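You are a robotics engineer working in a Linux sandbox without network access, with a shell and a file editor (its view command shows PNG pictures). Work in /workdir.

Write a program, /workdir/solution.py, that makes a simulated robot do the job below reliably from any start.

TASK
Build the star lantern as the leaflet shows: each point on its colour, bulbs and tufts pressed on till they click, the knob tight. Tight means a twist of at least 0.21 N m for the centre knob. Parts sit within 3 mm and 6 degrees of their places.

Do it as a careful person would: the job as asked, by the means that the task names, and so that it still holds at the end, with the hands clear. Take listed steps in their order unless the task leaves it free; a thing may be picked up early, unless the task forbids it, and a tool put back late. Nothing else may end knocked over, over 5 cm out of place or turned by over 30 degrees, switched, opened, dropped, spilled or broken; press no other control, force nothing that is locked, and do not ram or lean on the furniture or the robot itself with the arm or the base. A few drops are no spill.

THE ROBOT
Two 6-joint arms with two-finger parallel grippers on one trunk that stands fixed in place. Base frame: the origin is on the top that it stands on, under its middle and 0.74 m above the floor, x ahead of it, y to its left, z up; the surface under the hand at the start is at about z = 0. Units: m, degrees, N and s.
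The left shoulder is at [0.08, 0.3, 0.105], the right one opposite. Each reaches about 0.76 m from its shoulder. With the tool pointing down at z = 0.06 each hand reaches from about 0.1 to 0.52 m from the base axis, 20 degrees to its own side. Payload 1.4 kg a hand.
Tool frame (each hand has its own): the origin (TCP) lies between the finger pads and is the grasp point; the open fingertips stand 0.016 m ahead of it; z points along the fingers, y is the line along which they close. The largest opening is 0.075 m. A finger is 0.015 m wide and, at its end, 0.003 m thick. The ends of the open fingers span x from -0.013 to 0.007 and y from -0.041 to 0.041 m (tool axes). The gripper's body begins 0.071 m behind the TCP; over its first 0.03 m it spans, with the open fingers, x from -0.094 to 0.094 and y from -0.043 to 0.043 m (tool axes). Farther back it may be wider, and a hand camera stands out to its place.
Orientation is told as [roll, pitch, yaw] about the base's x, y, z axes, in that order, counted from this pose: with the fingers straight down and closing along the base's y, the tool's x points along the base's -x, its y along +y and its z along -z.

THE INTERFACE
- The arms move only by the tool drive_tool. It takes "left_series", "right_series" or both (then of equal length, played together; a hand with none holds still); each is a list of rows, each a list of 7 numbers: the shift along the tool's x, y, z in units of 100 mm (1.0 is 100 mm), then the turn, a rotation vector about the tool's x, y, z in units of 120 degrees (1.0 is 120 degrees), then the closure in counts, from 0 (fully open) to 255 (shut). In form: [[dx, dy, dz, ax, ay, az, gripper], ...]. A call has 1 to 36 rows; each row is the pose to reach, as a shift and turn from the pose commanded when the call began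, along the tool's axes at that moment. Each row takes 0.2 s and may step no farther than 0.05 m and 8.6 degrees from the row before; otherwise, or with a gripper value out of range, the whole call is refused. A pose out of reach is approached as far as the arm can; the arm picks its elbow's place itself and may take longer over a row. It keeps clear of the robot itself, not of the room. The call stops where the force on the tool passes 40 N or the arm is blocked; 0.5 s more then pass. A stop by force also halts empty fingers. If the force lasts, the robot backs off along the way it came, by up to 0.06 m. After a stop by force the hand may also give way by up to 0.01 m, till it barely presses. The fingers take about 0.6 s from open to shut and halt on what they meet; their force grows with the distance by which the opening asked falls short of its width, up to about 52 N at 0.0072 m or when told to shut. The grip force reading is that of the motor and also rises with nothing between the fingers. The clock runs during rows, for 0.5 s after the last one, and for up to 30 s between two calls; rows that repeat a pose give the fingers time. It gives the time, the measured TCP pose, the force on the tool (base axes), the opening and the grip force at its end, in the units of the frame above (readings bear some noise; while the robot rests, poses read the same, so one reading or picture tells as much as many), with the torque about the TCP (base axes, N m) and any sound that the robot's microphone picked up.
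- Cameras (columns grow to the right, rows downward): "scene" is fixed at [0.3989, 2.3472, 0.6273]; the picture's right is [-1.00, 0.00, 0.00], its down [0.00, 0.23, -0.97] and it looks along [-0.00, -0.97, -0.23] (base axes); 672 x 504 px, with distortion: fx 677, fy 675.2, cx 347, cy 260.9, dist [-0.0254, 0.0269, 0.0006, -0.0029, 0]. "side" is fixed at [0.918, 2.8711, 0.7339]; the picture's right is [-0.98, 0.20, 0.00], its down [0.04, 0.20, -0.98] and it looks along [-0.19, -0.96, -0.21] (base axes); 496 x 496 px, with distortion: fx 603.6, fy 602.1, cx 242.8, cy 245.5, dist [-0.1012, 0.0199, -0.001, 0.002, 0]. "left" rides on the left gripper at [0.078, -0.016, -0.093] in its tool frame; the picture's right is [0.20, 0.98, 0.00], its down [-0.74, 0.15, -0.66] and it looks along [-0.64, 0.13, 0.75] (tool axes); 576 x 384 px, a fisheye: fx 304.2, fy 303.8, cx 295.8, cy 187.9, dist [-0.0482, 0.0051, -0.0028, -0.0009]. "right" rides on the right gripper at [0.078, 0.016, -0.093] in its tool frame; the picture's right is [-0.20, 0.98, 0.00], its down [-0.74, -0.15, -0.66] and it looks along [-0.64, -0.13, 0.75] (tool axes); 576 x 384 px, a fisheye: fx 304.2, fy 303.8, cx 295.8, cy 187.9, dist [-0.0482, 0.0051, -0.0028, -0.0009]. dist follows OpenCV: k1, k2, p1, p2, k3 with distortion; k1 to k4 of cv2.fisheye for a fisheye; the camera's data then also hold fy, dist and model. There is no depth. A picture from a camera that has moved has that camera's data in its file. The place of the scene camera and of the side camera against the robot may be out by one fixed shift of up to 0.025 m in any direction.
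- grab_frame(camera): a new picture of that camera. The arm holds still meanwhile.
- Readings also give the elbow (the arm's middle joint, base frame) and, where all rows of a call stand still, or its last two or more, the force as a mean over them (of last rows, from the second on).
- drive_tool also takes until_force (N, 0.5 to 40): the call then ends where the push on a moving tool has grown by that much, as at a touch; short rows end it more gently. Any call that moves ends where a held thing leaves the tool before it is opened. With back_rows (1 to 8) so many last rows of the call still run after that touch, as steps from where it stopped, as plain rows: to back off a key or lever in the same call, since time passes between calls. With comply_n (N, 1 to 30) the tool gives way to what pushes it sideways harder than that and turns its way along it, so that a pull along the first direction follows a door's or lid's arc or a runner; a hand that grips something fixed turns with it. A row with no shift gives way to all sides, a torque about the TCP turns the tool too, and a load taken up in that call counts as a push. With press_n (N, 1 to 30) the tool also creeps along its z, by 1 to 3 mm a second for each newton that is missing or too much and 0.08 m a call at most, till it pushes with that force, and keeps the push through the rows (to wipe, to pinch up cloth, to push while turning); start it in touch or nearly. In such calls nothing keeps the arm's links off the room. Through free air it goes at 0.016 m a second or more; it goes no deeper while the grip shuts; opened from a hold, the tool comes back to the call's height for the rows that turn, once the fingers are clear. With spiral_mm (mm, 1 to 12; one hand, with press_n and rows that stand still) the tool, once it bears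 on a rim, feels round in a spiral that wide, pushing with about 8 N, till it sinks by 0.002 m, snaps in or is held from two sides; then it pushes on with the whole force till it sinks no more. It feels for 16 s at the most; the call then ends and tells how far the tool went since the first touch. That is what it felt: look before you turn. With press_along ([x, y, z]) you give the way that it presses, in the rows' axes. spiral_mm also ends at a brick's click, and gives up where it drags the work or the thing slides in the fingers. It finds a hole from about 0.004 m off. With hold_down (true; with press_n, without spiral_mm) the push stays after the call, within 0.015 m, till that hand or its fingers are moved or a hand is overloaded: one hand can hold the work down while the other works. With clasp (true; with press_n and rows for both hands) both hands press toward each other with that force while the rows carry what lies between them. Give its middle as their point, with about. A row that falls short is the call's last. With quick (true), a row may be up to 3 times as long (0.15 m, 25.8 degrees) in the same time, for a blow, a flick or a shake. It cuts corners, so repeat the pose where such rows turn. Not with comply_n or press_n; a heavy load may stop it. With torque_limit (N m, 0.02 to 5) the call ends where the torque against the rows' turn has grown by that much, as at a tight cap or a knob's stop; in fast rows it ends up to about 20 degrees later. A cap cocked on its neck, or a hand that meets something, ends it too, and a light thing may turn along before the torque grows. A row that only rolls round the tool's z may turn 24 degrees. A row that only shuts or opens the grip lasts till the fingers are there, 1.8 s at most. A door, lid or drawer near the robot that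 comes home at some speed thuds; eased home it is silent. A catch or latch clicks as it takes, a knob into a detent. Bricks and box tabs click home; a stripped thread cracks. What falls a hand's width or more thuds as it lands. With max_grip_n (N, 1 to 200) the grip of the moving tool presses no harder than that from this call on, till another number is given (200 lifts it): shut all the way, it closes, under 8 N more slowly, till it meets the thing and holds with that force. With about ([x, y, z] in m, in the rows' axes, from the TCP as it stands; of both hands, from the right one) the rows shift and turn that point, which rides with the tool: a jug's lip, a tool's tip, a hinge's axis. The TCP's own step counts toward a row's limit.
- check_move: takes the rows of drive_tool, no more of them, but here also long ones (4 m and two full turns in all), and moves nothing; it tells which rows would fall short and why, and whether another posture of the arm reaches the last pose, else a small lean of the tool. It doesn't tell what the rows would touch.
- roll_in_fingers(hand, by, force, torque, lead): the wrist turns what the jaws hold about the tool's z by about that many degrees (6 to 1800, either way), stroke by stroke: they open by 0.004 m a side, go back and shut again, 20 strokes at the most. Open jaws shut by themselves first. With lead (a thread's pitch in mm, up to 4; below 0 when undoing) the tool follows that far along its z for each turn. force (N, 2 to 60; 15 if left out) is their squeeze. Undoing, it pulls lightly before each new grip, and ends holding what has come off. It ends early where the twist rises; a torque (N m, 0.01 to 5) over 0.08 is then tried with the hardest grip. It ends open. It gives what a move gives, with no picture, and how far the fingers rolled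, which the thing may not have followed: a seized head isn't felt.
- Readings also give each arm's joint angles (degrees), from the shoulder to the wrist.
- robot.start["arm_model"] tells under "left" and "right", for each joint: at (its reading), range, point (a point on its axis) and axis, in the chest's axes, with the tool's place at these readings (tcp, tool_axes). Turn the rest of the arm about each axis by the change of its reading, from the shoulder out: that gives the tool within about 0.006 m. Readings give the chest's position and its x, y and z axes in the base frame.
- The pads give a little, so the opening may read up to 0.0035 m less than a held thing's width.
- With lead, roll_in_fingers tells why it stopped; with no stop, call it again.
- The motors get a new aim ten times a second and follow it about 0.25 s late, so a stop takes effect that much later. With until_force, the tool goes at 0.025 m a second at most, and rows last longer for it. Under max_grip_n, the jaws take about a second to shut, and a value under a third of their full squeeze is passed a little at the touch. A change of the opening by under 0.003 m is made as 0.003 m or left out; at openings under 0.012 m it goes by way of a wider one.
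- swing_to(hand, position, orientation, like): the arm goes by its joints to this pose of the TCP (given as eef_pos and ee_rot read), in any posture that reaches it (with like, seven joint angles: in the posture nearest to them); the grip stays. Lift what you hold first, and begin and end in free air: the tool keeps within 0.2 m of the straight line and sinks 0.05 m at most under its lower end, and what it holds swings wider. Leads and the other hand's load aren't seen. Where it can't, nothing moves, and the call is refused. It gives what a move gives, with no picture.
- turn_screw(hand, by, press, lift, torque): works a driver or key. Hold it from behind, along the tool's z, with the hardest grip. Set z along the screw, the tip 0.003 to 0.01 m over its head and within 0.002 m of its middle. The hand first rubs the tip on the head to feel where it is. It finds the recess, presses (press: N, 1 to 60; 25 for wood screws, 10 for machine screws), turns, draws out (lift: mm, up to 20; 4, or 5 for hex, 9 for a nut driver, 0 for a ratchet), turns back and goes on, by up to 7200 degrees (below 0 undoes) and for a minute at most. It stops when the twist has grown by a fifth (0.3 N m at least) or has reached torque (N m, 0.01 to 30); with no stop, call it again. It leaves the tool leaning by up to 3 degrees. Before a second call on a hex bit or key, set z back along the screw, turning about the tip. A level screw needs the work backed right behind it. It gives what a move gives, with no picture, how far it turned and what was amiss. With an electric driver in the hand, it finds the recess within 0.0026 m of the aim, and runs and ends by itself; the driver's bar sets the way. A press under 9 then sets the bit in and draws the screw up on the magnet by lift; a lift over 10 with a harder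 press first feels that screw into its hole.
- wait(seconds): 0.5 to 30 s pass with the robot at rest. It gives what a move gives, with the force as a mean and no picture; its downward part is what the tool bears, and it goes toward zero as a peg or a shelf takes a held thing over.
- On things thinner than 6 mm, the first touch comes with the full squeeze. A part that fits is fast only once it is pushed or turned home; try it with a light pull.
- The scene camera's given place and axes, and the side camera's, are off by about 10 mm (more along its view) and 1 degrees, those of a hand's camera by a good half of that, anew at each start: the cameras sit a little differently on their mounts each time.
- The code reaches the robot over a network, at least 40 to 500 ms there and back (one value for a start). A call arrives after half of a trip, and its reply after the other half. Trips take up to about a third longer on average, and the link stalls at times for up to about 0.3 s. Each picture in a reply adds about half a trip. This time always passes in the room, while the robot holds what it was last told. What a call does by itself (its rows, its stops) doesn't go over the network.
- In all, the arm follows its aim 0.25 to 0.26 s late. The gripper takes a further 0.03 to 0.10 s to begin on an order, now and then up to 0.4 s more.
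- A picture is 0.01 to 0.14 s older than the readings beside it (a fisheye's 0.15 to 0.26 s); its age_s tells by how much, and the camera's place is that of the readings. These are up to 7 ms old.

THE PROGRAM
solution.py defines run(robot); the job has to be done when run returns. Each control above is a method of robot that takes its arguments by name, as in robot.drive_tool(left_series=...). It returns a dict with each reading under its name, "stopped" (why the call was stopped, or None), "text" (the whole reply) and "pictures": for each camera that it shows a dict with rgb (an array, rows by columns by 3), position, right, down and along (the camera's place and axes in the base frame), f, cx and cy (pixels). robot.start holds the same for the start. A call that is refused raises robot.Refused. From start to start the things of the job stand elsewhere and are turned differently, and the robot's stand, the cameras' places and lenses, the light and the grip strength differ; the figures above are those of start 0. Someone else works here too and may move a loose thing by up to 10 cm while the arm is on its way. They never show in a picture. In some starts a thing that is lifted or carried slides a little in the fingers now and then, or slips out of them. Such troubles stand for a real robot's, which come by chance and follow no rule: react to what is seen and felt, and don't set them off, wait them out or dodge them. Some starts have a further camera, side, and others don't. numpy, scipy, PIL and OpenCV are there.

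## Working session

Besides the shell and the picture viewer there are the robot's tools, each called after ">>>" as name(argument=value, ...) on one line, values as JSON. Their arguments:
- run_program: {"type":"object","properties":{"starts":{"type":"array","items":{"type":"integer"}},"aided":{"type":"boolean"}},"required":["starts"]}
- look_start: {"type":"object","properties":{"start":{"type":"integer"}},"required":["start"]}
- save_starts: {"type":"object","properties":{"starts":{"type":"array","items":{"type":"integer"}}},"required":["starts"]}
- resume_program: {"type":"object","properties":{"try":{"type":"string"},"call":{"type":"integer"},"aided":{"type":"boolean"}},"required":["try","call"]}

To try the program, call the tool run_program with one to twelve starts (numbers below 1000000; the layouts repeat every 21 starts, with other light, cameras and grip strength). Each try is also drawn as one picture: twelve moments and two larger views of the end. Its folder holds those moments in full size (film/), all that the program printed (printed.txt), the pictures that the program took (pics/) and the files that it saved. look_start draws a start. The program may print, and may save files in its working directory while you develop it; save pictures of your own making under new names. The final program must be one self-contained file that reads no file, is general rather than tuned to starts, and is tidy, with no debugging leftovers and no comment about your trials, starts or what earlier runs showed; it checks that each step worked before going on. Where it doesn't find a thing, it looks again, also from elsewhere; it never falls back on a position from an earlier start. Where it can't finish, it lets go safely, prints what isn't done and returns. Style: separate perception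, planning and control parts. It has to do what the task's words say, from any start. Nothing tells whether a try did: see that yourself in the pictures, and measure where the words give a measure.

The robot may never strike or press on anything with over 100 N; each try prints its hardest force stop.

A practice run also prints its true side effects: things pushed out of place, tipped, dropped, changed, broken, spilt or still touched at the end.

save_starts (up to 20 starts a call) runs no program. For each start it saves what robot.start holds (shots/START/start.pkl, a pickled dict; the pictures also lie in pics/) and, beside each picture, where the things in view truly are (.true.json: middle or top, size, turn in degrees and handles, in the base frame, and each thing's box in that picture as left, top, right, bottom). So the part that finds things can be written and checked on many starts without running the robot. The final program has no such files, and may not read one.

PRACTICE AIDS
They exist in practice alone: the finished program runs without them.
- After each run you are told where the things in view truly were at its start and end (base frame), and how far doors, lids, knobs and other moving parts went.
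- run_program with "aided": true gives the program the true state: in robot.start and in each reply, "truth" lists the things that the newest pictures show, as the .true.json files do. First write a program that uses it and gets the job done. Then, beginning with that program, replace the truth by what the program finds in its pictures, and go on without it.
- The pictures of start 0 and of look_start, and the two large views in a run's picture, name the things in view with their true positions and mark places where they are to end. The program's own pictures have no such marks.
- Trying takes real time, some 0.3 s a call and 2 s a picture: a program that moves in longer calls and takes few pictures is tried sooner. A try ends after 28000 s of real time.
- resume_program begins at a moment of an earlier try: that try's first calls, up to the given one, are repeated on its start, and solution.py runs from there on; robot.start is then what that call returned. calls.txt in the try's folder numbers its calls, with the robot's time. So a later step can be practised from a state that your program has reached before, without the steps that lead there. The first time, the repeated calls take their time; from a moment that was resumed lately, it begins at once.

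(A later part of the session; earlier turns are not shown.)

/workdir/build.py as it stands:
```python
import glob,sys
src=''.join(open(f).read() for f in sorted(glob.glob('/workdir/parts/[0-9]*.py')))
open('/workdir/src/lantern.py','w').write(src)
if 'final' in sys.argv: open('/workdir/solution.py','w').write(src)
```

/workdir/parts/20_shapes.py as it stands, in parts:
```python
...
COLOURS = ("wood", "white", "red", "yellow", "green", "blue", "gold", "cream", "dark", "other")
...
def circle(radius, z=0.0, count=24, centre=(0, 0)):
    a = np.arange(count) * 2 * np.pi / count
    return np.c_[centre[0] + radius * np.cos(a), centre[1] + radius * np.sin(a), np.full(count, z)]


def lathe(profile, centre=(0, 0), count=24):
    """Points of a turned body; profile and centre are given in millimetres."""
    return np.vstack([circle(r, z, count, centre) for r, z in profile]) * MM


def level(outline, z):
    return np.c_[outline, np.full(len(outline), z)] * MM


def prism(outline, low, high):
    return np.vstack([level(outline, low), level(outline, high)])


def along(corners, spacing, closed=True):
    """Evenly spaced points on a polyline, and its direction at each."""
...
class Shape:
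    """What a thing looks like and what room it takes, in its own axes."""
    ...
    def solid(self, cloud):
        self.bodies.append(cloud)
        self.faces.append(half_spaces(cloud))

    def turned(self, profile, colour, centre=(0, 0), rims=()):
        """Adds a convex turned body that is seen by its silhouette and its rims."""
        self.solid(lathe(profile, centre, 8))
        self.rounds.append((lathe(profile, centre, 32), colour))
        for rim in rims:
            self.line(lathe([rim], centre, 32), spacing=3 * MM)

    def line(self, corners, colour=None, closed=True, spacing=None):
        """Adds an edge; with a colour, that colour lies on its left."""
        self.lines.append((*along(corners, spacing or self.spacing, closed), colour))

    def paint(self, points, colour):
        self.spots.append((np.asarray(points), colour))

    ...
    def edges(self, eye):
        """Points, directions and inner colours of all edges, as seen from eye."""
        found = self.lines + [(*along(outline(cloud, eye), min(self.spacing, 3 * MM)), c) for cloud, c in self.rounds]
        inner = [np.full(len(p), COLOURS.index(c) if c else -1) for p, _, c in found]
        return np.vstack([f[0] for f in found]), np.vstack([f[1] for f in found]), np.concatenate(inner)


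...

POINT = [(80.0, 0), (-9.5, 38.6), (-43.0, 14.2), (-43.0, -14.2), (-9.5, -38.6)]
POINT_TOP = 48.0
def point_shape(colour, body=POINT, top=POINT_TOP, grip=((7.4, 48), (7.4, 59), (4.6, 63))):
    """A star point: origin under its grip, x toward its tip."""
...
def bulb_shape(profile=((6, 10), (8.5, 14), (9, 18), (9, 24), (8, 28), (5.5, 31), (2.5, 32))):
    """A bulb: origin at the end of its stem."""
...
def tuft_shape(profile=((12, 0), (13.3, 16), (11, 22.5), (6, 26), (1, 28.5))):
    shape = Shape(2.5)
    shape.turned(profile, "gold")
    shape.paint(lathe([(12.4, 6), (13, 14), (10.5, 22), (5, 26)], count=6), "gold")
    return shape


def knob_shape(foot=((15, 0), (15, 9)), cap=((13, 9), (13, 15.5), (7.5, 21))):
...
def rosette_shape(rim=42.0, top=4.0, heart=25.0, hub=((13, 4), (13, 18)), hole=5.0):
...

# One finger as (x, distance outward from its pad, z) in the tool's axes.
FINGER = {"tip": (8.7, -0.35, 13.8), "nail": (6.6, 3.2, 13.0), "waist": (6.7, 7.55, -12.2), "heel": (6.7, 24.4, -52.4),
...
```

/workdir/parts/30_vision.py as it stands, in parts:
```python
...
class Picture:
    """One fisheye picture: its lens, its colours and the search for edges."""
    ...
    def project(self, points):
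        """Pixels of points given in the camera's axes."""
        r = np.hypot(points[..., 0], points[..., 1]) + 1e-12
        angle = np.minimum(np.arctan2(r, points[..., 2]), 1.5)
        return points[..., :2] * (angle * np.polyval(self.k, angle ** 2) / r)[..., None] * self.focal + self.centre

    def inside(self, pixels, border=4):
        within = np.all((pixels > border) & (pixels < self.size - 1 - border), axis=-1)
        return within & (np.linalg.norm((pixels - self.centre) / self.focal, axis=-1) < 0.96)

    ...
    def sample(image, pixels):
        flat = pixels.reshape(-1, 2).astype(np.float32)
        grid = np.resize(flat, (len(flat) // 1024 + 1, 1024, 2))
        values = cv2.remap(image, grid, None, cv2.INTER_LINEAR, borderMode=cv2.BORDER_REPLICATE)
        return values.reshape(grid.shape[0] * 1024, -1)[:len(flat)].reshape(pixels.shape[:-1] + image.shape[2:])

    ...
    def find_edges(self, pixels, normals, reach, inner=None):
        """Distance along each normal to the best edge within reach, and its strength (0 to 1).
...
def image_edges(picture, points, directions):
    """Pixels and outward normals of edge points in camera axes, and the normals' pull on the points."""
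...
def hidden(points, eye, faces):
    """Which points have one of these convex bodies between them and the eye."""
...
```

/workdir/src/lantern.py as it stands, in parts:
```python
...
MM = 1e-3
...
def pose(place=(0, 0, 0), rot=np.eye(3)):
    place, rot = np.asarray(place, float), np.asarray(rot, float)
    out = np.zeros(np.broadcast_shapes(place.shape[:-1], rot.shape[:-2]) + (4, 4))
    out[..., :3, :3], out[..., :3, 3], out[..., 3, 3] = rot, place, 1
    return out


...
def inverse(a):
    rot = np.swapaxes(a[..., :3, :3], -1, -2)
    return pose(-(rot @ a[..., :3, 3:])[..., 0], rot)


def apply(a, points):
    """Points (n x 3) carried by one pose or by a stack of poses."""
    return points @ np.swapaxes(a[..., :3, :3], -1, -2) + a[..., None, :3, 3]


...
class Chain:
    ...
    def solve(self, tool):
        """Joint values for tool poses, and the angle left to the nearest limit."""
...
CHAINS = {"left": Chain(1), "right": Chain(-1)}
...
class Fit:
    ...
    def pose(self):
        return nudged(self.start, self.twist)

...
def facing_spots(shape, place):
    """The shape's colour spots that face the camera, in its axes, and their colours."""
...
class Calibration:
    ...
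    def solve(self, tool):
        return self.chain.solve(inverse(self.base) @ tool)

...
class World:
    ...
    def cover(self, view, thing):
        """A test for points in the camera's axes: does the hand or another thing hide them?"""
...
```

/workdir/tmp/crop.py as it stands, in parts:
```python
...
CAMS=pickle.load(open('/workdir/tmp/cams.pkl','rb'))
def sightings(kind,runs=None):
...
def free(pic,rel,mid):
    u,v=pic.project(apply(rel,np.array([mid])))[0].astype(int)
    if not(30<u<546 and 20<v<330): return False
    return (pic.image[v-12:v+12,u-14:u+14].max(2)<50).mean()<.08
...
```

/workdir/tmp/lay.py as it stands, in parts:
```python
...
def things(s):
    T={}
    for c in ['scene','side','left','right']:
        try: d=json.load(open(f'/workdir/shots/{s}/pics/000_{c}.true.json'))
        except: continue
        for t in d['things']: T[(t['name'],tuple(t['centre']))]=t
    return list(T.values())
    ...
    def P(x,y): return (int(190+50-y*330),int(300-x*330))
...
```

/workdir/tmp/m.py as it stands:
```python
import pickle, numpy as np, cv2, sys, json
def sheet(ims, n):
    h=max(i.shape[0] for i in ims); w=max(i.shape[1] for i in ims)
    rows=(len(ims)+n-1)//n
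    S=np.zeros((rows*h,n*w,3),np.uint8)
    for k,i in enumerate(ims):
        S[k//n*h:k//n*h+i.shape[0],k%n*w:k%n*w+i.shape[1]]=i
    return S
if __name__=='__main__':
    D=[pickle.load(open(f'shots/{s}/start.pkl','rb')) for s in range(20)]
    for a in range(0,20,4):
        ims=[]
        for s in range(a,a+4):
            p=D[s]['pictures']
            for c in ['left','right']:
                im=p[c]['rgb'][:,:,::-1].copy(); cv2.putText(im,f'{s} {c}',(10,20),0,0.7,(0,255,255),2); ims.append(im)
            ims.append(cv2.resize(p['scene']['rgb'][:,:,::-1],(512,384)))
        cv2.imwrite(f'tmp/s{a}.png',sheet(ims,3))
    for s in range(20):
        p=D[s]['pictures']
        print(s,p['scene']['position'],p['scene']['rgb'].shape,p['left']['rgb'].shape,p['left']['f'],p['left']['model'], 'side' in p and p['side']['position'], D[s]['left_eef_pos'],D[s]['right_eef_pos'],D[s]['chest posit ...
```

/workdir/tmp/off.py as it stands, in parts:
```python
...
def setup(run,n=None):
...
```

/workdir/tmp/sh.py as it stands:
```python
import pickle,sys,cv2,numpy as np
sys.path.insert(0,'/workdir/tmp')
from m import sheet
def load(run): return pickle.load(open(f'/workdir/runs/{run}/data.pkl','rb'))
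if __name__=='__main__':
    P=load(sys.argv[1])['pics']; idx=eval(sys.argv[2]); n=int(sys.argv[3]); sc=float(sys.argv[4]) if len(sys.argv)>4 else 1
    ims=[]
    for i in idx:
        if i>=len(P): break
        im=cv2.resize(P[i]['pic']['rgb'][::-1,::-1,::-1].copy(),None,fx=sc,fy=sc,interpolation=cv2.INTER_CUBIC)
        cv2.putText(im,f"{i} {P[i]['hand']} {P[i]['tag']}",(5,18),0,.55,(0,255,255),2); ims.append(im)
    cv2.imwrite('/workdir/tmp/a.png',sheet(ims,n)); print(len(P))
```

View /workdir/tmp/a.png

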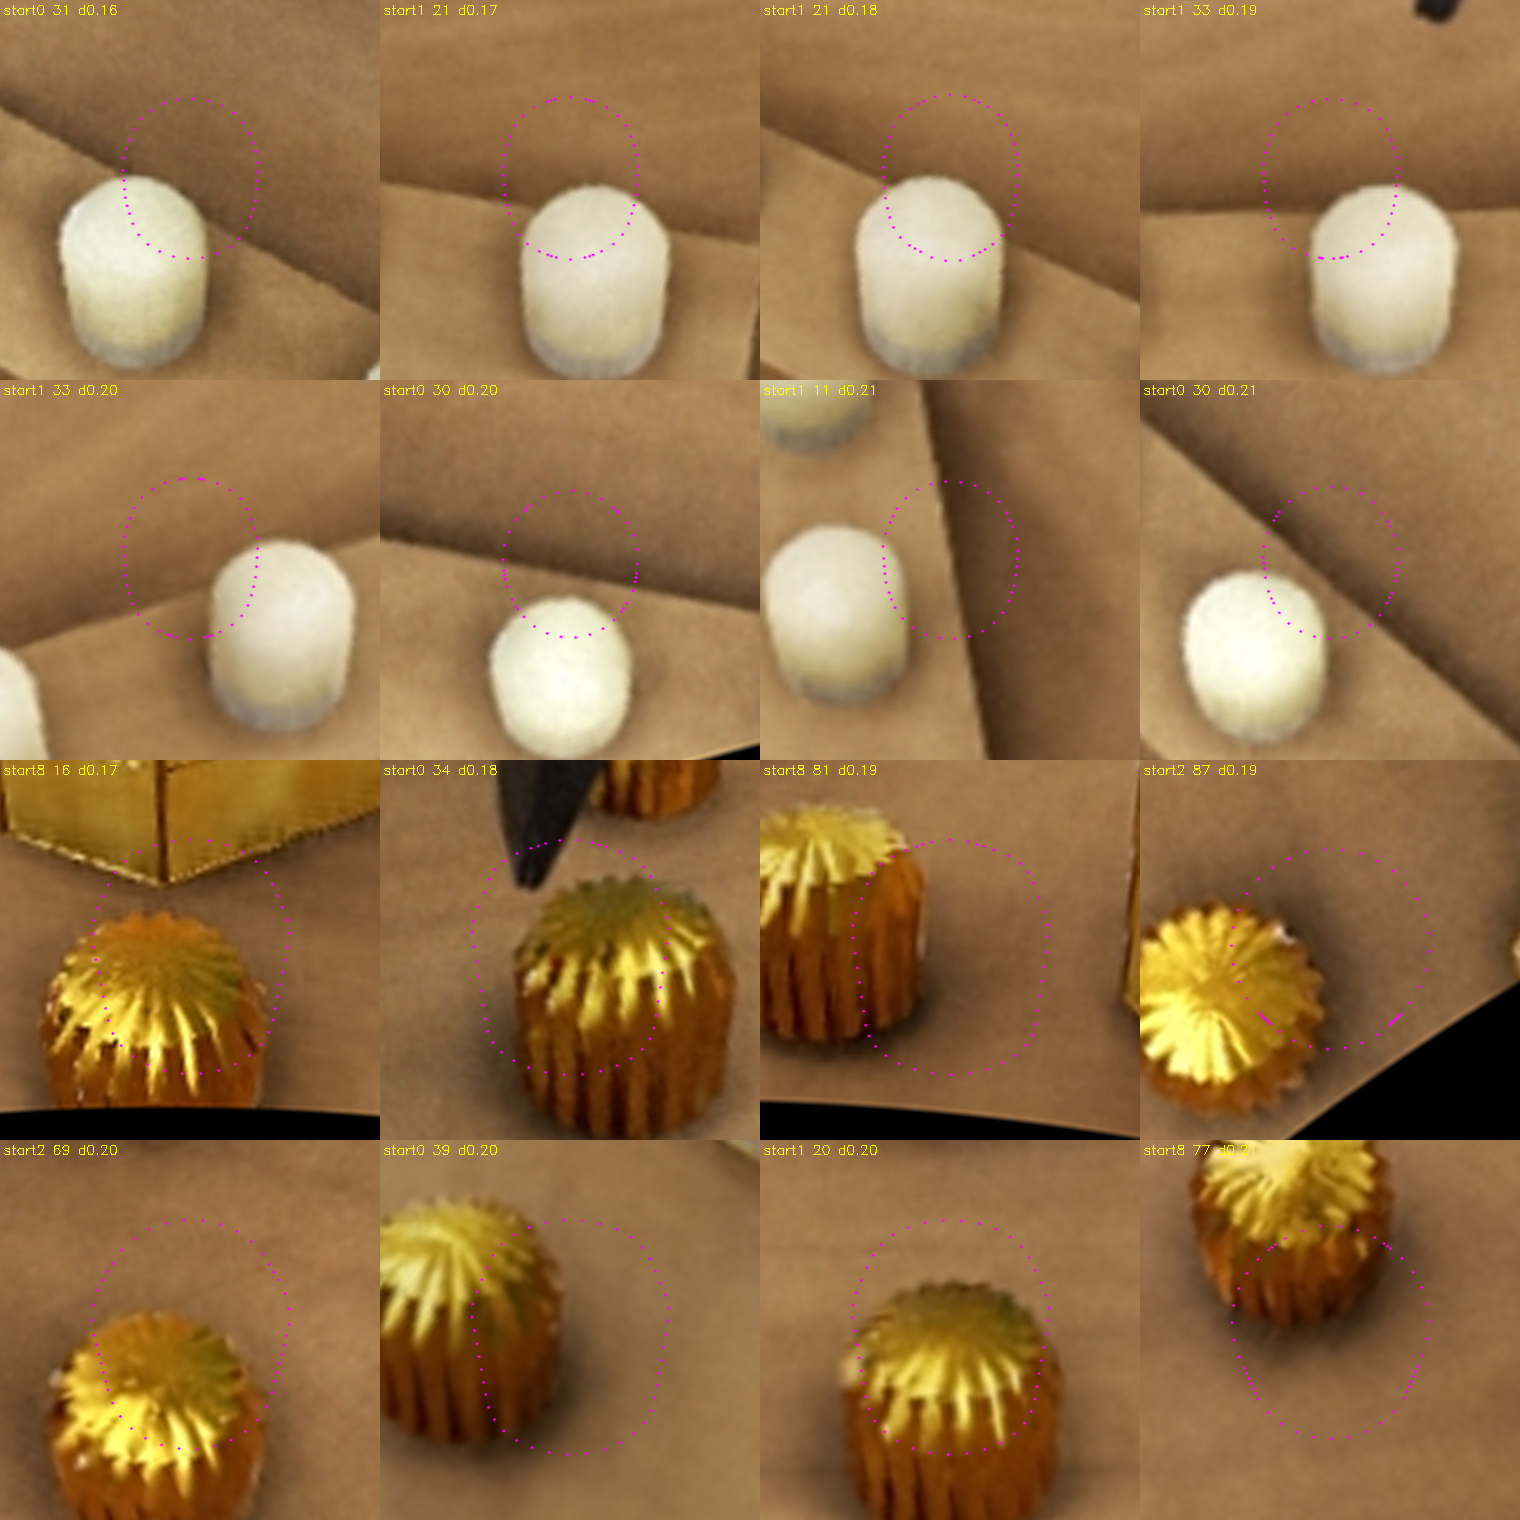

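View /workdir/tmp/b.png

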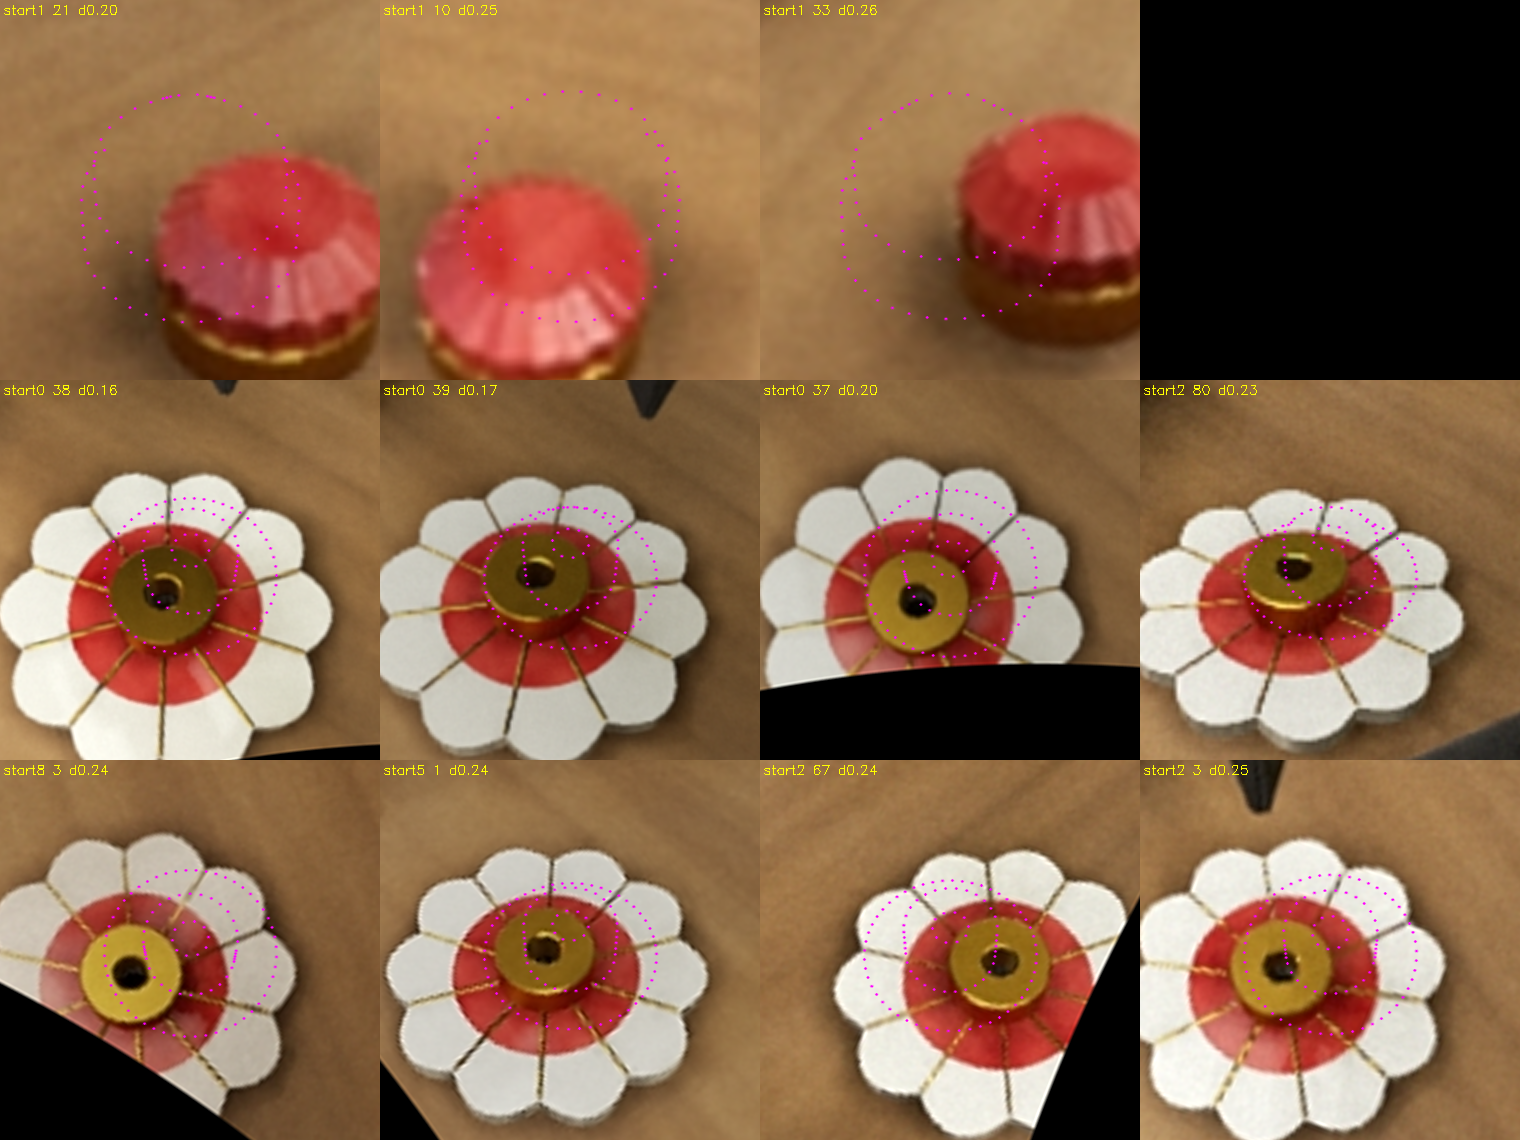

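```bash
cd /workdir/tmp; sed -i 's/\.0235/.0065/g' campose.py; python off.py | grep -v mount; python crop.py point .08 "[.018,0,.03]" 4; cp a.png b0.png; python crop.py bulb .026 "[0,0,.018]" 3; cp a.png b1.png; python crop.py tuft .026 "[0,0,.012]" 3; cp a.png b2.png; python crop.py knob .026 "[0,0,.010]" 1; cp a.png b3.png;  python crop.py rosette .055 "[0,0,.005]" 1; cp a.png b4.png; python - <<'E'
import cv2,numpy as np
a=[cv2.imread(f'b{i}.png')[:380] for i in (0,1,2,3,4)]
cv2.imwrite('a.png',np.vstack(a))
E
```

```text
006_start8 0.07906281683180068 [[0.784 0.832 0.892]
 [0.699 0.843 0.945]]
left [11.38  4.   -2.88 -0.11 -0.89 -0.   -0.32 -0.41  0.24  2.   -0.21 -5.89 -0.19  0.42 -0.36  0.14  0.01 -0.23]
right [ 4.76  0.04 -2.75 -0.04 -0.83  0.    0.19  0.08 -0.84  2.32  1.61  2.24 -0.2   0.14 -0.21  0.21  0.15 -0.21]
006_start2 0.0615634282430013 [[0.435 0.671 0.892]
 [0.546 0.755 0.931]]
left [-5.86 -0.41 -0.65 -0.18 -0.82 -0.   -0.57 -0.27 -0.05 -1.57 -1.21 -0.31 -0.43  0.35 -0.24 -0.34 -0.01 -0.01]
right [15.7   3.48 -2.   -0.22 -0.82  0.    0.2  -0.28  0.4   3.62  0.99 -2.41 -0.35  0.11 -0.39  0.05  0.02  0.21]
006_start1 0.07831007592818316 [[0.828 0.834 0.875]
 [0.796 0.799 0.926]]
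left [ 0.56  4.22 -0.43  0.13 -0.84  0.    0.3   0.03 -0.1  -0.37  2.16  1.08 -0.21 -0.01 -0.34  0.01  0.15 -0.36]
right [ 6.45  4.95 -1.18 -0.02 -0.86  0.    0.14 -0.02 -0.08  1.19  1.58 -1.9  -0.   -0.   -0.    0.    0.    0.  ]
006_start5 0.07113571350391094 [[0.513 0.847 0.896]
 [0.753 0.879 0.963]]
left [-14.17  -1.33  -0.73   0.02  -0.66   0.     0.24  -0.27  -0.66  -3.49   0.78   3.15  -0.42   0.01   0.21  -0.19   0.12  -0.34]
right [ 0.    0.   -2.    0.   -0.85  0.    0.    0.    0.    0.    0.    0.    0.    0.    0.    0.    0.    0.  ]
005_start0 0.04865217969772664 [[0.507 0.797 0.887]
 [0.642 0.702 0.959]]
left [-6.82 -2.3  -0.08  0.14 -1.04 -0.   -0.04  0.04 -0.22 -1.95 -0.19  1.1  -0.06 -0.   -0.26 -0.02  0.1  -0.03]
right [-14.69  -6.12   0.08   0.04  -0.77  -0.    -0.65   0.46  -1.12  -2.76  -2.86   1.39   0.15  -0.08   0.03   0.13  -0.18  -0.33]
```

View /workdir/tmp/a.png

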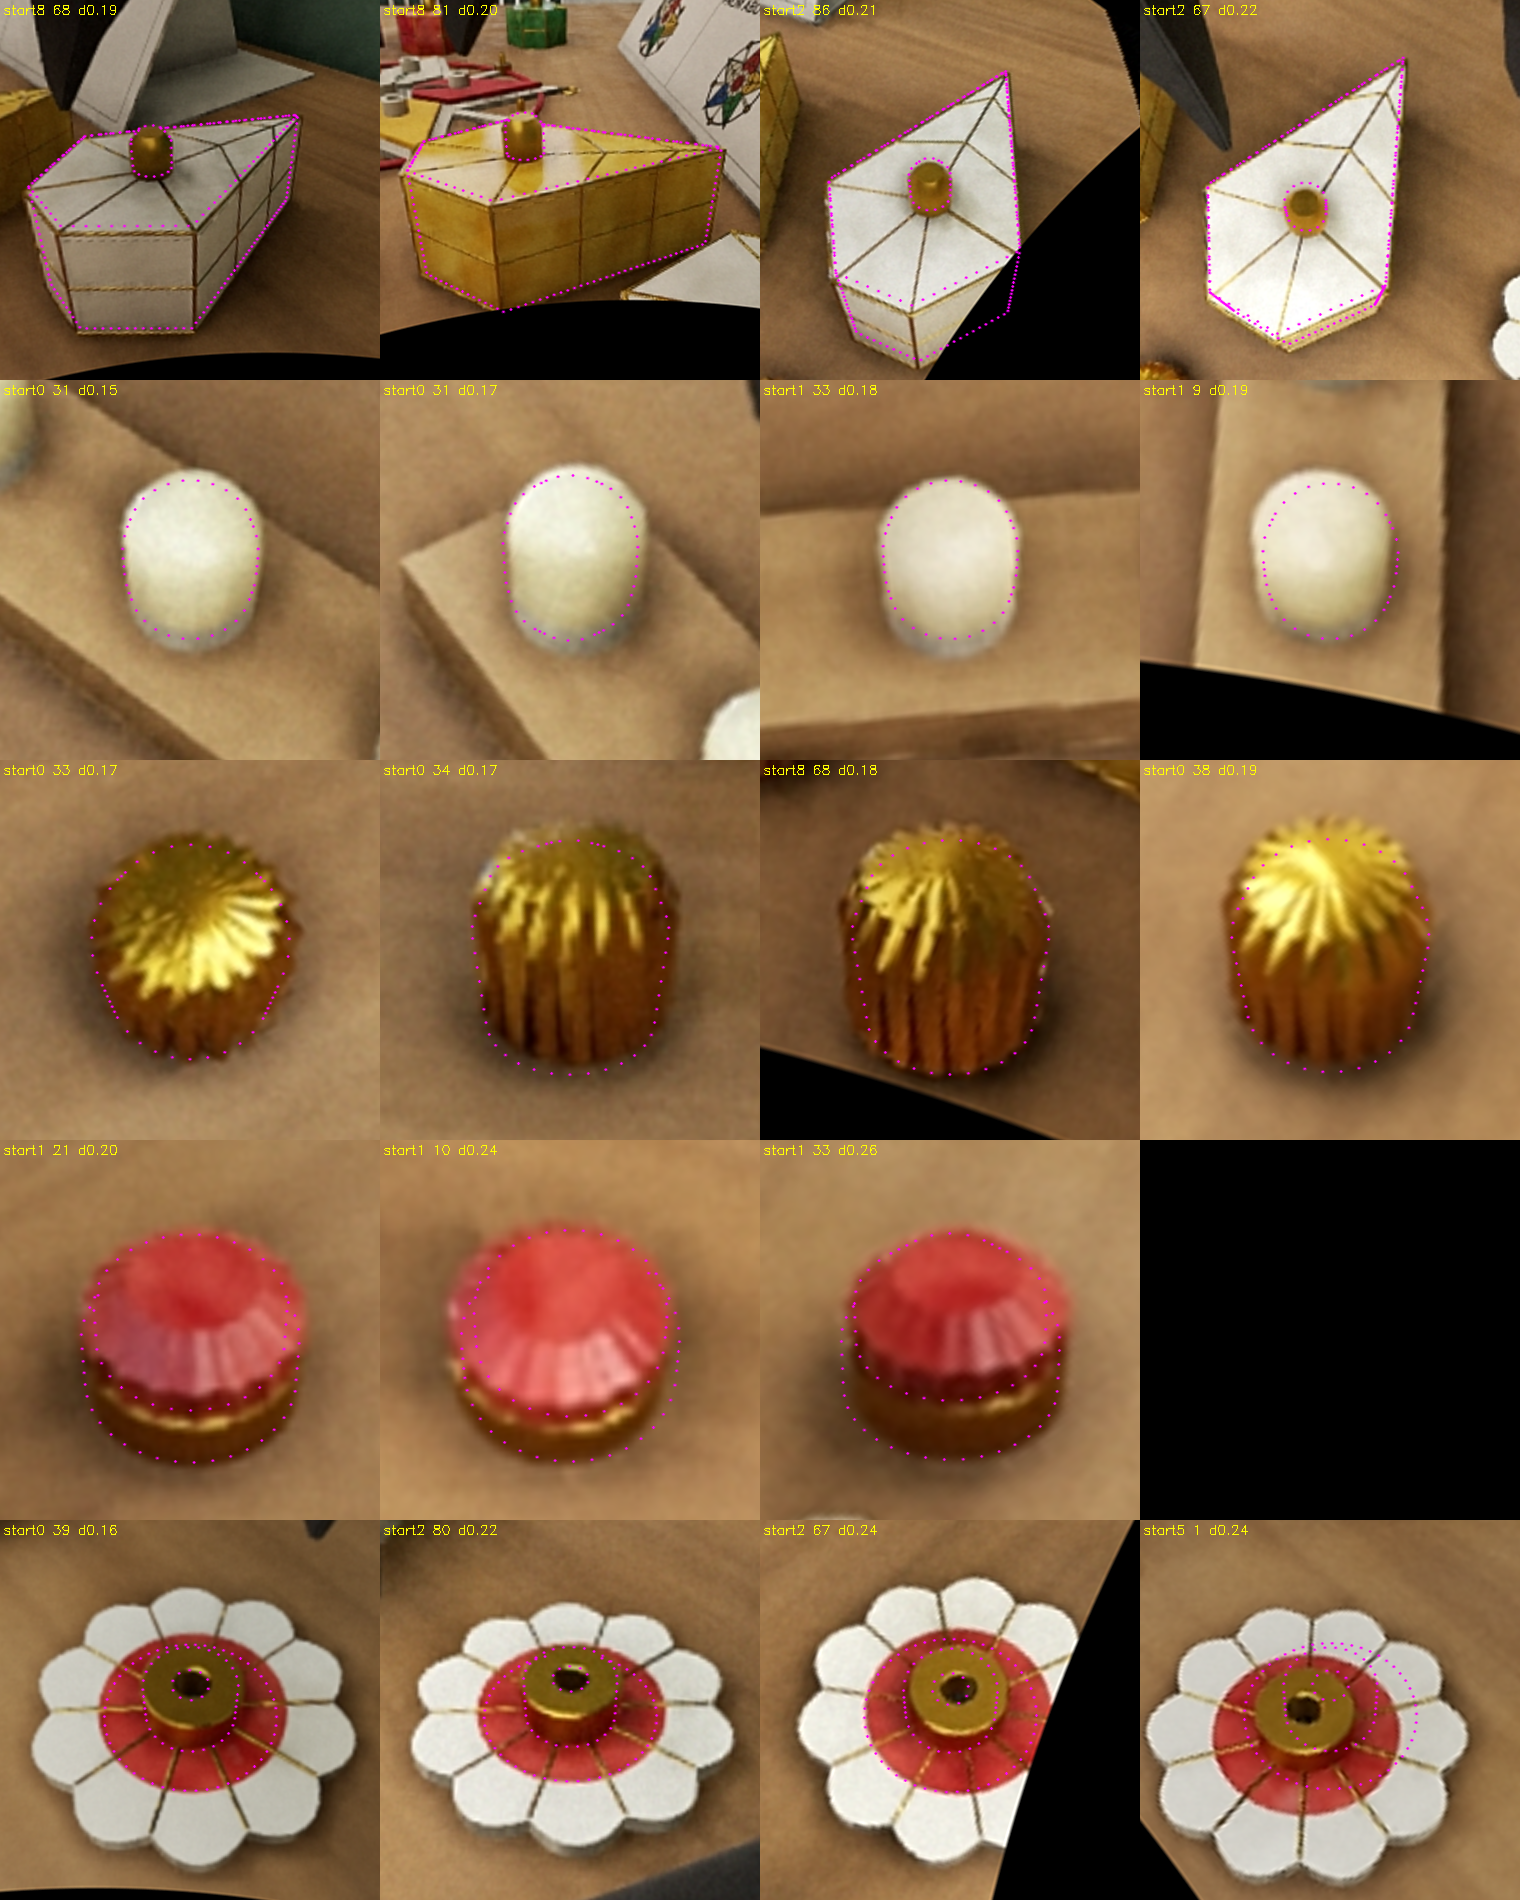

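```bash
cd /workdir/tmp; cat > shapefit.py <<'E'
from crop import *
from scipy.optimize import least_squares
from scipy.spatial import cKDTree
def mk_point(p):
    body=[(p[0],0),(p[1],p[2]),(p[3],p[4]),(p[3],-p[4]),(p[1],-p[2])]
    sh=point_shape('red',body,p[5],((p[6],p[5]),(p[6],p[7]),(p[8],p[9]))); sh.off=p[10]*MM; return sh
def mk_bulb(p): return bulb_shape(((p[0],10),(p[1],13),(p[2],p[3]),(p[4],p[5]),(p[6],p[7])))
def mk_tuft(p): return tuft_shape(((p[0],0),(p[1],p[2]),(p[3],p[4]),(p[5],p[6])))
def mk_knob(p): return knob_shape(((p[0],0),(p[0],p[1])),((p[2],p[1]),(p[2],p[3]),(p[4],p[5])))
def mk_rosette(p): return rosette_shape(42,p[0],p[1],((p[2],p[0]),(p[2],p[3])),p[4])
J={'point':(mk_point,[80,-9.5,38.6,-44,15,48,8,59,5,63,0],[.018,0,.03]),'bulb':(mk_bulb,[8.5,9,9.2,26,7.5,30,3,32.5],[0,0,.018]),'tuft':(mk_tuft,[12,14,20,10,26,2,29],[0,0,.012]),
 'knob':(mk_knob,[15,9,15,15,8,21],[0,0,.01]),'rosette':(mk_rosette,[5,27,14,18,4.5],[0,0,.005])}
for kind in sys.argv[1:]:
    mk,p0,mid=J[kind]; p0=np.array(p0,float); p=p0.copy(); S=[]
    for d,run,i,j,c,rel,e in sightings(kind):
        if (run,e['hand']) in (('006_start5','right'),('006_start1','right')): continue
        pic=Picture(e['pic'])
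        if free(pic,rel,mid) and d<.36: S.append([pic,rel,np.zeros(2)])
        if len(S)==45: break
    def model(sh,s,dense=False):
        rel=s[1]@pose([getattr(sh,'off',0),0,0]); eye=inverse(rel)[:3,3]; P,T,inn=sh.edges(eye); k=~hidden(P,eye,sh.faces)|dense
        uv,n,_=image_edges(s[0],apply(rel,P[k]),T[k]@rel[:3,:3].T); return uv+s[2],n
    for L in (4,3,2.5,2,2):
        sh=mk(p); M=[]
        for s in S:
            for _ in range(2):
                uv,n=model(sh,s); d,st=s[0].find_edges(uv,n,L); w=st*s[0].inside(uv)/(1+(d/(L/3))**2); ds=np.linalg.solve(n.T@(n*w[:,None])+np.eye(2)*.5,n.T@(w*d)-s[2]*.5); s[2]=s[2]+ds
            M.append((uv+n*d[:,None],n,np.sqrt(st*s[0].inside(uv))))
        def f(p):
            sh=mk(p); out=[(p-p0)*.5]
            for s,(m,n0,w) in zip(S,M):
                uv,n=model(sh,s,True); i=cKDTree(np.c_[uv,n*3]).query(np.c_[m,n0*3])[1]; out.append(w*((m-uv[i])*n[i]).sum(1))
            return np.concatenate(out)
        r=f(p); Jc=np.array([(f(p+e*.25)-f(p-e*.25))/.5 for e in np.eye(len(p))]).T; Jc=np.clip(Jc,-3,3); dp=np.zeros(len(p))
        for _ in range(5):
            w=1/(1+((r+Jc@dp)/.7)**2); dp=-np.linalg.solve(Jc.T@(Jc*w[:,None]),Jc.T@(w*r))
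        p=p+dp
    print(kind,len(S),p.round(2).tolist(),np.median(np.abs(r)),np.std([s[2] for s in S],0))
E
python shapefit.py point bulb tuft knob rosette; python - <<'E'
from lay import things
for t in things(0): print(t)
E
```

```text
point 45 [81.44, -9.39, 39.13, -43.44, 14.46, 47.75, 7.84, 58.63, 5.24, 63.46, -0.6] 0.291692391162761 [1.023 1.348]
bulb 45 [8.85, 9.05, 9.0, 27.41, 7.18, 30.64, 3.48, 32.74] 0.11200471738187127 [1.195 0.939]
tuft 45 [12.5, 14.01, 17.87, 11.12, 25.03, 2.0, 29.0] 0.37061366121211164 [1.307 0.938]
knob 3 [14.92, 8.07, 14.88, 15.01, 7.9, 21.63] 0.13801551808051304 [1.162 0.31 ]
rosette 15 [5.52, 26.83, 13.83, 16.82, 4.34] 0.20870558873051345 [1.012 1.079]
{'name': 'star frame', 'centre': [0.471, 0.162, 0.039], 'size': [0.299, 0.301, 0.079], 'yaw': -129.0, 'tilt': 0, 'foot_top_z': [-0.001, 0.078], 'box': [520, -6, 619, 181]}
{'name': 'red star point', 'centre': [0.639, 0.358, 0.032], 'size': [0.126, 0.079, 0.063], 'yaw': 45.0, 'tilt': 0, 'foot_top_z': [0.0, 0.063], 'box': [615, 159, 619, 174]}
{'name': 'yellow star point', 'centre': [0.35, -0.033, 0.032], 'size': [0.126, 0.079, 0.063], 'yaw': -42.0, 'tilt': 0, 'foot_top_z': [0.0, 0.063], 'box': [458, -94, 610, 96]}
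{'name': 'green star point', 'centre': [0.718, 0.282, 0.032], 'size': [0.126, 0.079, 0.063], 'yaw': 49.0, 'tilt': 0, 'foot_top_z': [0.0, 0.063], 'box': [586, 178, 619, 225]}
{'name': 'blue star point', 'centre': [0.531, 0.47, 0.032], 'size': [0.126, 0.079, 0.063], 'yaw': 47.0, 'tilt': 0, 'foot_top_z': [0.0, 0.063]}
{'name': 'white star point', 'centre': [0.303, -0.145, 0.032], 'size': [0.126, 0.079, 0.063], 'yaw': -48.0, 'tilt': 0, 'foot_top_z': [0.0, 0.063], 'box': [366, -130, 599, 70]}
{'name': 'centre rosette', 'centre': [0.194, -0.241, 0.009], 'size': [0.088, 0.084, 0.018], 'yaw': -152.0, 'tilt': 0, 'foot_top_z': [0.0, 0.018], 'box': [257, -134, 331, -123]}
{'name': 'lantern bulb', 'centre': [0.236, 0.254, 0.022], 'size': [0.018, 0.018, 0.032], 'yaw': -132.0, 'tilt': 0, 'foot_top_z': [0.006, 0.038]}
{'name': 'lantern bulb', 'centre': [0.208, 0.222, 0.022], 'size': [0.018, 0.018, 0.032], 'yaw': -132.0, 'tilt': 0, 'foot_top_z': [0.006, 0.038]}
{'name': 'lantern bulb', 'centre': [0.18, 0.191, 0.022], 'size': [0.018, 0.018, 0.032], 'yaw': -132.0, 'tilt': 0, 'foot_top_z': [0.006, 0.038]}
{'name': 'lantern bulb', 'centre': [0.152, 0.16, 0.022], 'size': [0.018, 0.018, 0.032], 'yaw': -132.0, 'tilt': 0, 'foot_top_z': [0.006, 0.038]}
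{'name': 'lantern bulb', 'centre': [0.125, 0.128, 0.022], 'size': [0.018, 0.018, 0.032], 'yaw': -132.0, 'tilt': 0, 'foot_top_z': [0.006, 0.038]}
{'name': 'tinsel tuft', 'centre': [0.264, 0.083, 0.014], 'size': [0.027, 0.027, 0.028], 'yaw': -130.0, 'tilt': 0, 'foot_top_z': [0.0, 0.029]}
{'name': 'tinsel tuft', 'centre': [0.208, 0.046, 0.014], 'size': [0.027, 0.027, 0.028], 'yaw': -111.0, 'tilt': 0, 'foot_top_z': [0.0, 0.029]}
{'name': 'tinsel tuft', 'centre': [0.239, -0.028, 0.014], 'size': [0.027, 0.027, 0.028], 'yaw': -138.0, 'tilt': 0, 'foot_top_z': [0.0, 0.029]}
{'name': 'tinsel tuft', 'centre': [0.182, -0.13, 0.014], 'size': [0.027, 0.027, 0.028], 'yaw': -134.0, 'tilt': 0, 'foot_top_z': [0.0, 0.029]}
```

```bash
cd /workdir && python - <<'E'
p='parts/20_shapes.py'; s=open(p).read()
a=s.index('POINT = ['); b=s.index('# One finger as')
s=s[:a]+'''POINT = [(80.8, 0), (-10.0, 39.1), (-44.0, 14.5), (-44.0, -14.5), (-10.0, -39.1)]
POINT_TOP = 47.8


def point_shape(colour):
    """A star point: origin under its grip, x toward its tip."""
    shape = Shape(4)
    shape.solid(prism(POINT, 0, POINT_TOP))
    shape.rounds.append((prism(POINT, 0, POINT_TOP), colour))
    shape.line(level(POINT, POINT_TOP))
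    shape.turned([(7.85, POINT_TOP), (7.85, 58.6), (5.2, 63.4)], None)
    shape.paint(along(level(np.array(POINT) * 0.75, POINT_TOP), 12 * MM)[0], colour)
    shape.paint(along(level(POINT, POINT_TOP * 0.25), 20 * MM)[0], colour)
    return shape


def bulb_shape():
    """A bulb: origin at the end of its stem."""
    shape = Shape(2)
    shape.turned([(8.9, 10), (9, 27.4), (7.2, 30.6), (3.5, 32.6)], "cream")
    shape.solid(lathe([(5, 0), (5, 10)], count=8))
    shape.paint(lathe([(9, 18), (9, 25), (5, 31.5)], count=6), "cream")
    return shape


def tuft_shape():
    shape = Shape(2.5)
    shape.turned([(12.5, 0), (14, 17.9), (11.1, 25), (2, 29)], "gold")
    shape.paint(lathe([(13, 6), (13.7, 14), (11.5, 24), (5, 27.7)], count=6), "gold")
    return shape


def knob_shape():
    shape = Shape(2.5)
    shape.turned([(14.9, 0), (14.9, 8)], "gold")
    shape.turned([(14.9, 8), (14.9, 15), (7.9, 21.5)], "red")
    shape.paint(lathe([(12, 17.7), (5, 21.5)], count=8), "red")
    shape.paint(lathe([(14.9, 4)], count=8), "gold")
    return shape


def rosette_shape():
    shape = Shape(3)
    shape.solid(lathe([(44, 0), (44, 5.5)], count=12))
    shape.line(lathe([(26.8, 5.5)], count=48), "red")
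    shape.turned([(13.85, 5.5), (13.85, 17)], "gold", rims=[(4.35, 17)])
    shape.paint(lathe([(34, 5.5)], count=12), "white")
    shape.paint(lathe([(21, 5.5)], count=12), "red")
    shape.paint(lathe([(9, 17)], count=4), "gold")
    return shape


'''+s[b:]
open(p,'w').write(s)
E
python build.py; cd tmp; sed -i 's/-.0185/-.0191/' off.py; python off.py >/dev/null; cat > pal.py <<'E'
from crop import *
rng=np.random.default_rng(0); X={}
for run in CAMS:
    D=load(run); cams,th,err=CAMS[run]; W,V=setup(run,len(cams))
    for h in CHAINS: W.arms[h].errors=err[h]
    for t,(k,c,P) in zip(W.things,th): t.pose=P
    for i,v in enumerate(V):
        if (run,v.hand) in (('006_start5','right'),('006_start1','right')): continue
        W.camera=lambda view,C=cams[i]:C; pic=v.picture; T=pic.tints
        for t in W.things:
            rel=inverse(cams[i])@t.pose
            if np.linalg.norm(rel[:3,3])>.45 or rel[2,3]<0: continue
            P,c=facing_spots(t.shape,rel); uv=pic.project(P)+rng.normal(0,.7,(len(P),2)); k=pic.inside(uv,10)
            if not k.any(): continue
            k&=~W.cover(v,t)(P)
            for cc,x in zip(c[k],pic.sample(T,uv[k])): X.setdefault((COLOURS[cc],t.kind),[]).append(x)
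        v.picture.__dict__.pop('tints')
pickle.dump(X,open('pal.pkl','wb'))
for k,x in sorted(X.items()): print(k,len(x),np.percentile(x,[5,50,95],0).T.round(2).tolist())
im=np.full((900,1600,3),255,np.uint8); C={'wood':(60,120,160),'white':(128,128,128),'red':(0,0,255),'yellow':(0,220,220),'green':(0,160,0),'blue':(255,0,0),'gold':(0,100,200),'cream':(255,0,255)}
for (c,k),x in X.items():
    for a in rng.permutation(x)[:700]:
        cv2.circle(im,(int(400+a[0]*220),int(300-a[1]*220)),1,C[c],-1); cv2.circle(im,(int(800+(a[2]-2.2)*230),int(300-a[1]*220)),1,C[c],-1)
cv2.imwrite('a.png',im)
E
python pal.py | grep -v mount
```

```text
('blue', 'frame') 1002 [[-0.6, -0.51, -0.31], [0.45, 0.66, 0.73], [4.18, 4.49, 4.7]]
('blue', 'point') 1354 [[-0.44, -0.18, 0.2], [-0.04, 0.25, 0.54], [3.76, 4.98, 5.34]]
('cream', 'bulb') 4970 [[0.01, 0.09, 0.22], [-0.46, -0.26, -0.09], [4.57, 5.24, 5.55]]
('gold', 'knob') 15 [[0.36, 0.66, 0.76], [-1.58, -1.08, -0.19], [3.64, 4.02, 4.47]]
('gold', 'rosette') 174 [[0.06, 0.24, 0.32], [-1.42, -1.13, -0.57], [4.17, 4.59, 5.03]]
('gold', 'tuft') 9006 [[0.12, 0.32, 0.77], [-1.68, -1.08, -0.49], [3.7, 4.61, 5.37]]
('green', 'frame') 966 [[-0.96, -0.84, -0.61], [-0.65, -0.58, -0.45], [4.49, 4.87, 5.05]]
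('green', 'point') 707 [[-0.86, -0.56, 0.09], [-0.93, -0.57, -0.38], [4.18, 5.06, 5.29]]
('red', 'frame') 1016 [[0.65, 1.2, 1.35], [-0.22, 0.0, 0.06], [3.77, 4.01, 4.49]]
('red', 'knob') 57 [[0.49, 0.92, 1.22], [-0.37, -0.14, -0.03], [4.05, 4.37, 4.79]]
('red', 'point') 1401 [[0.31, 0.79, 1.42], [-0.65, -0.19, 0.02], [3.31, 4.48, 5.1]]
('red', 'rosette') 409 [[0.37, 0.85, 1.2], [-0.56, -0.22, -0.08], [3.99, 4.37, 4.85]]
('white', 'frame') 2964 [[-0.01, 0.01, 0.06], [-0.14, -0.07, -0.02], [5.11, 5.4, 5.52]]
('white', 'point') 1934 [[-0.02, 0.01, 0.17], [-0.32, -0.06, 0.0], [4.59, 5.42, 5.59]]
('white', 'rosette') 490 [[-0.02, 0.01, 0.06], [-0.13, -0.03, 0.01], [5.13, 5.46, 5.59]]
('wood', 'frame') 1353 [[0.21, 0.27, 0.31], [-0.46, -0.41, -0.32], [4.66, 4.82, 5.02]]
('yellow', 'frame') 1088 [[0.13, 0.18, 0.24], [-1.23, -1.1, -0.81], [4.81, 5.25, 5.37]]
('yellow', 'point') 3666 [[0.04, 0.11, 0.36], [-1.37, -0.83, -0.32], [4.36, 5.31, 5.52]]
```

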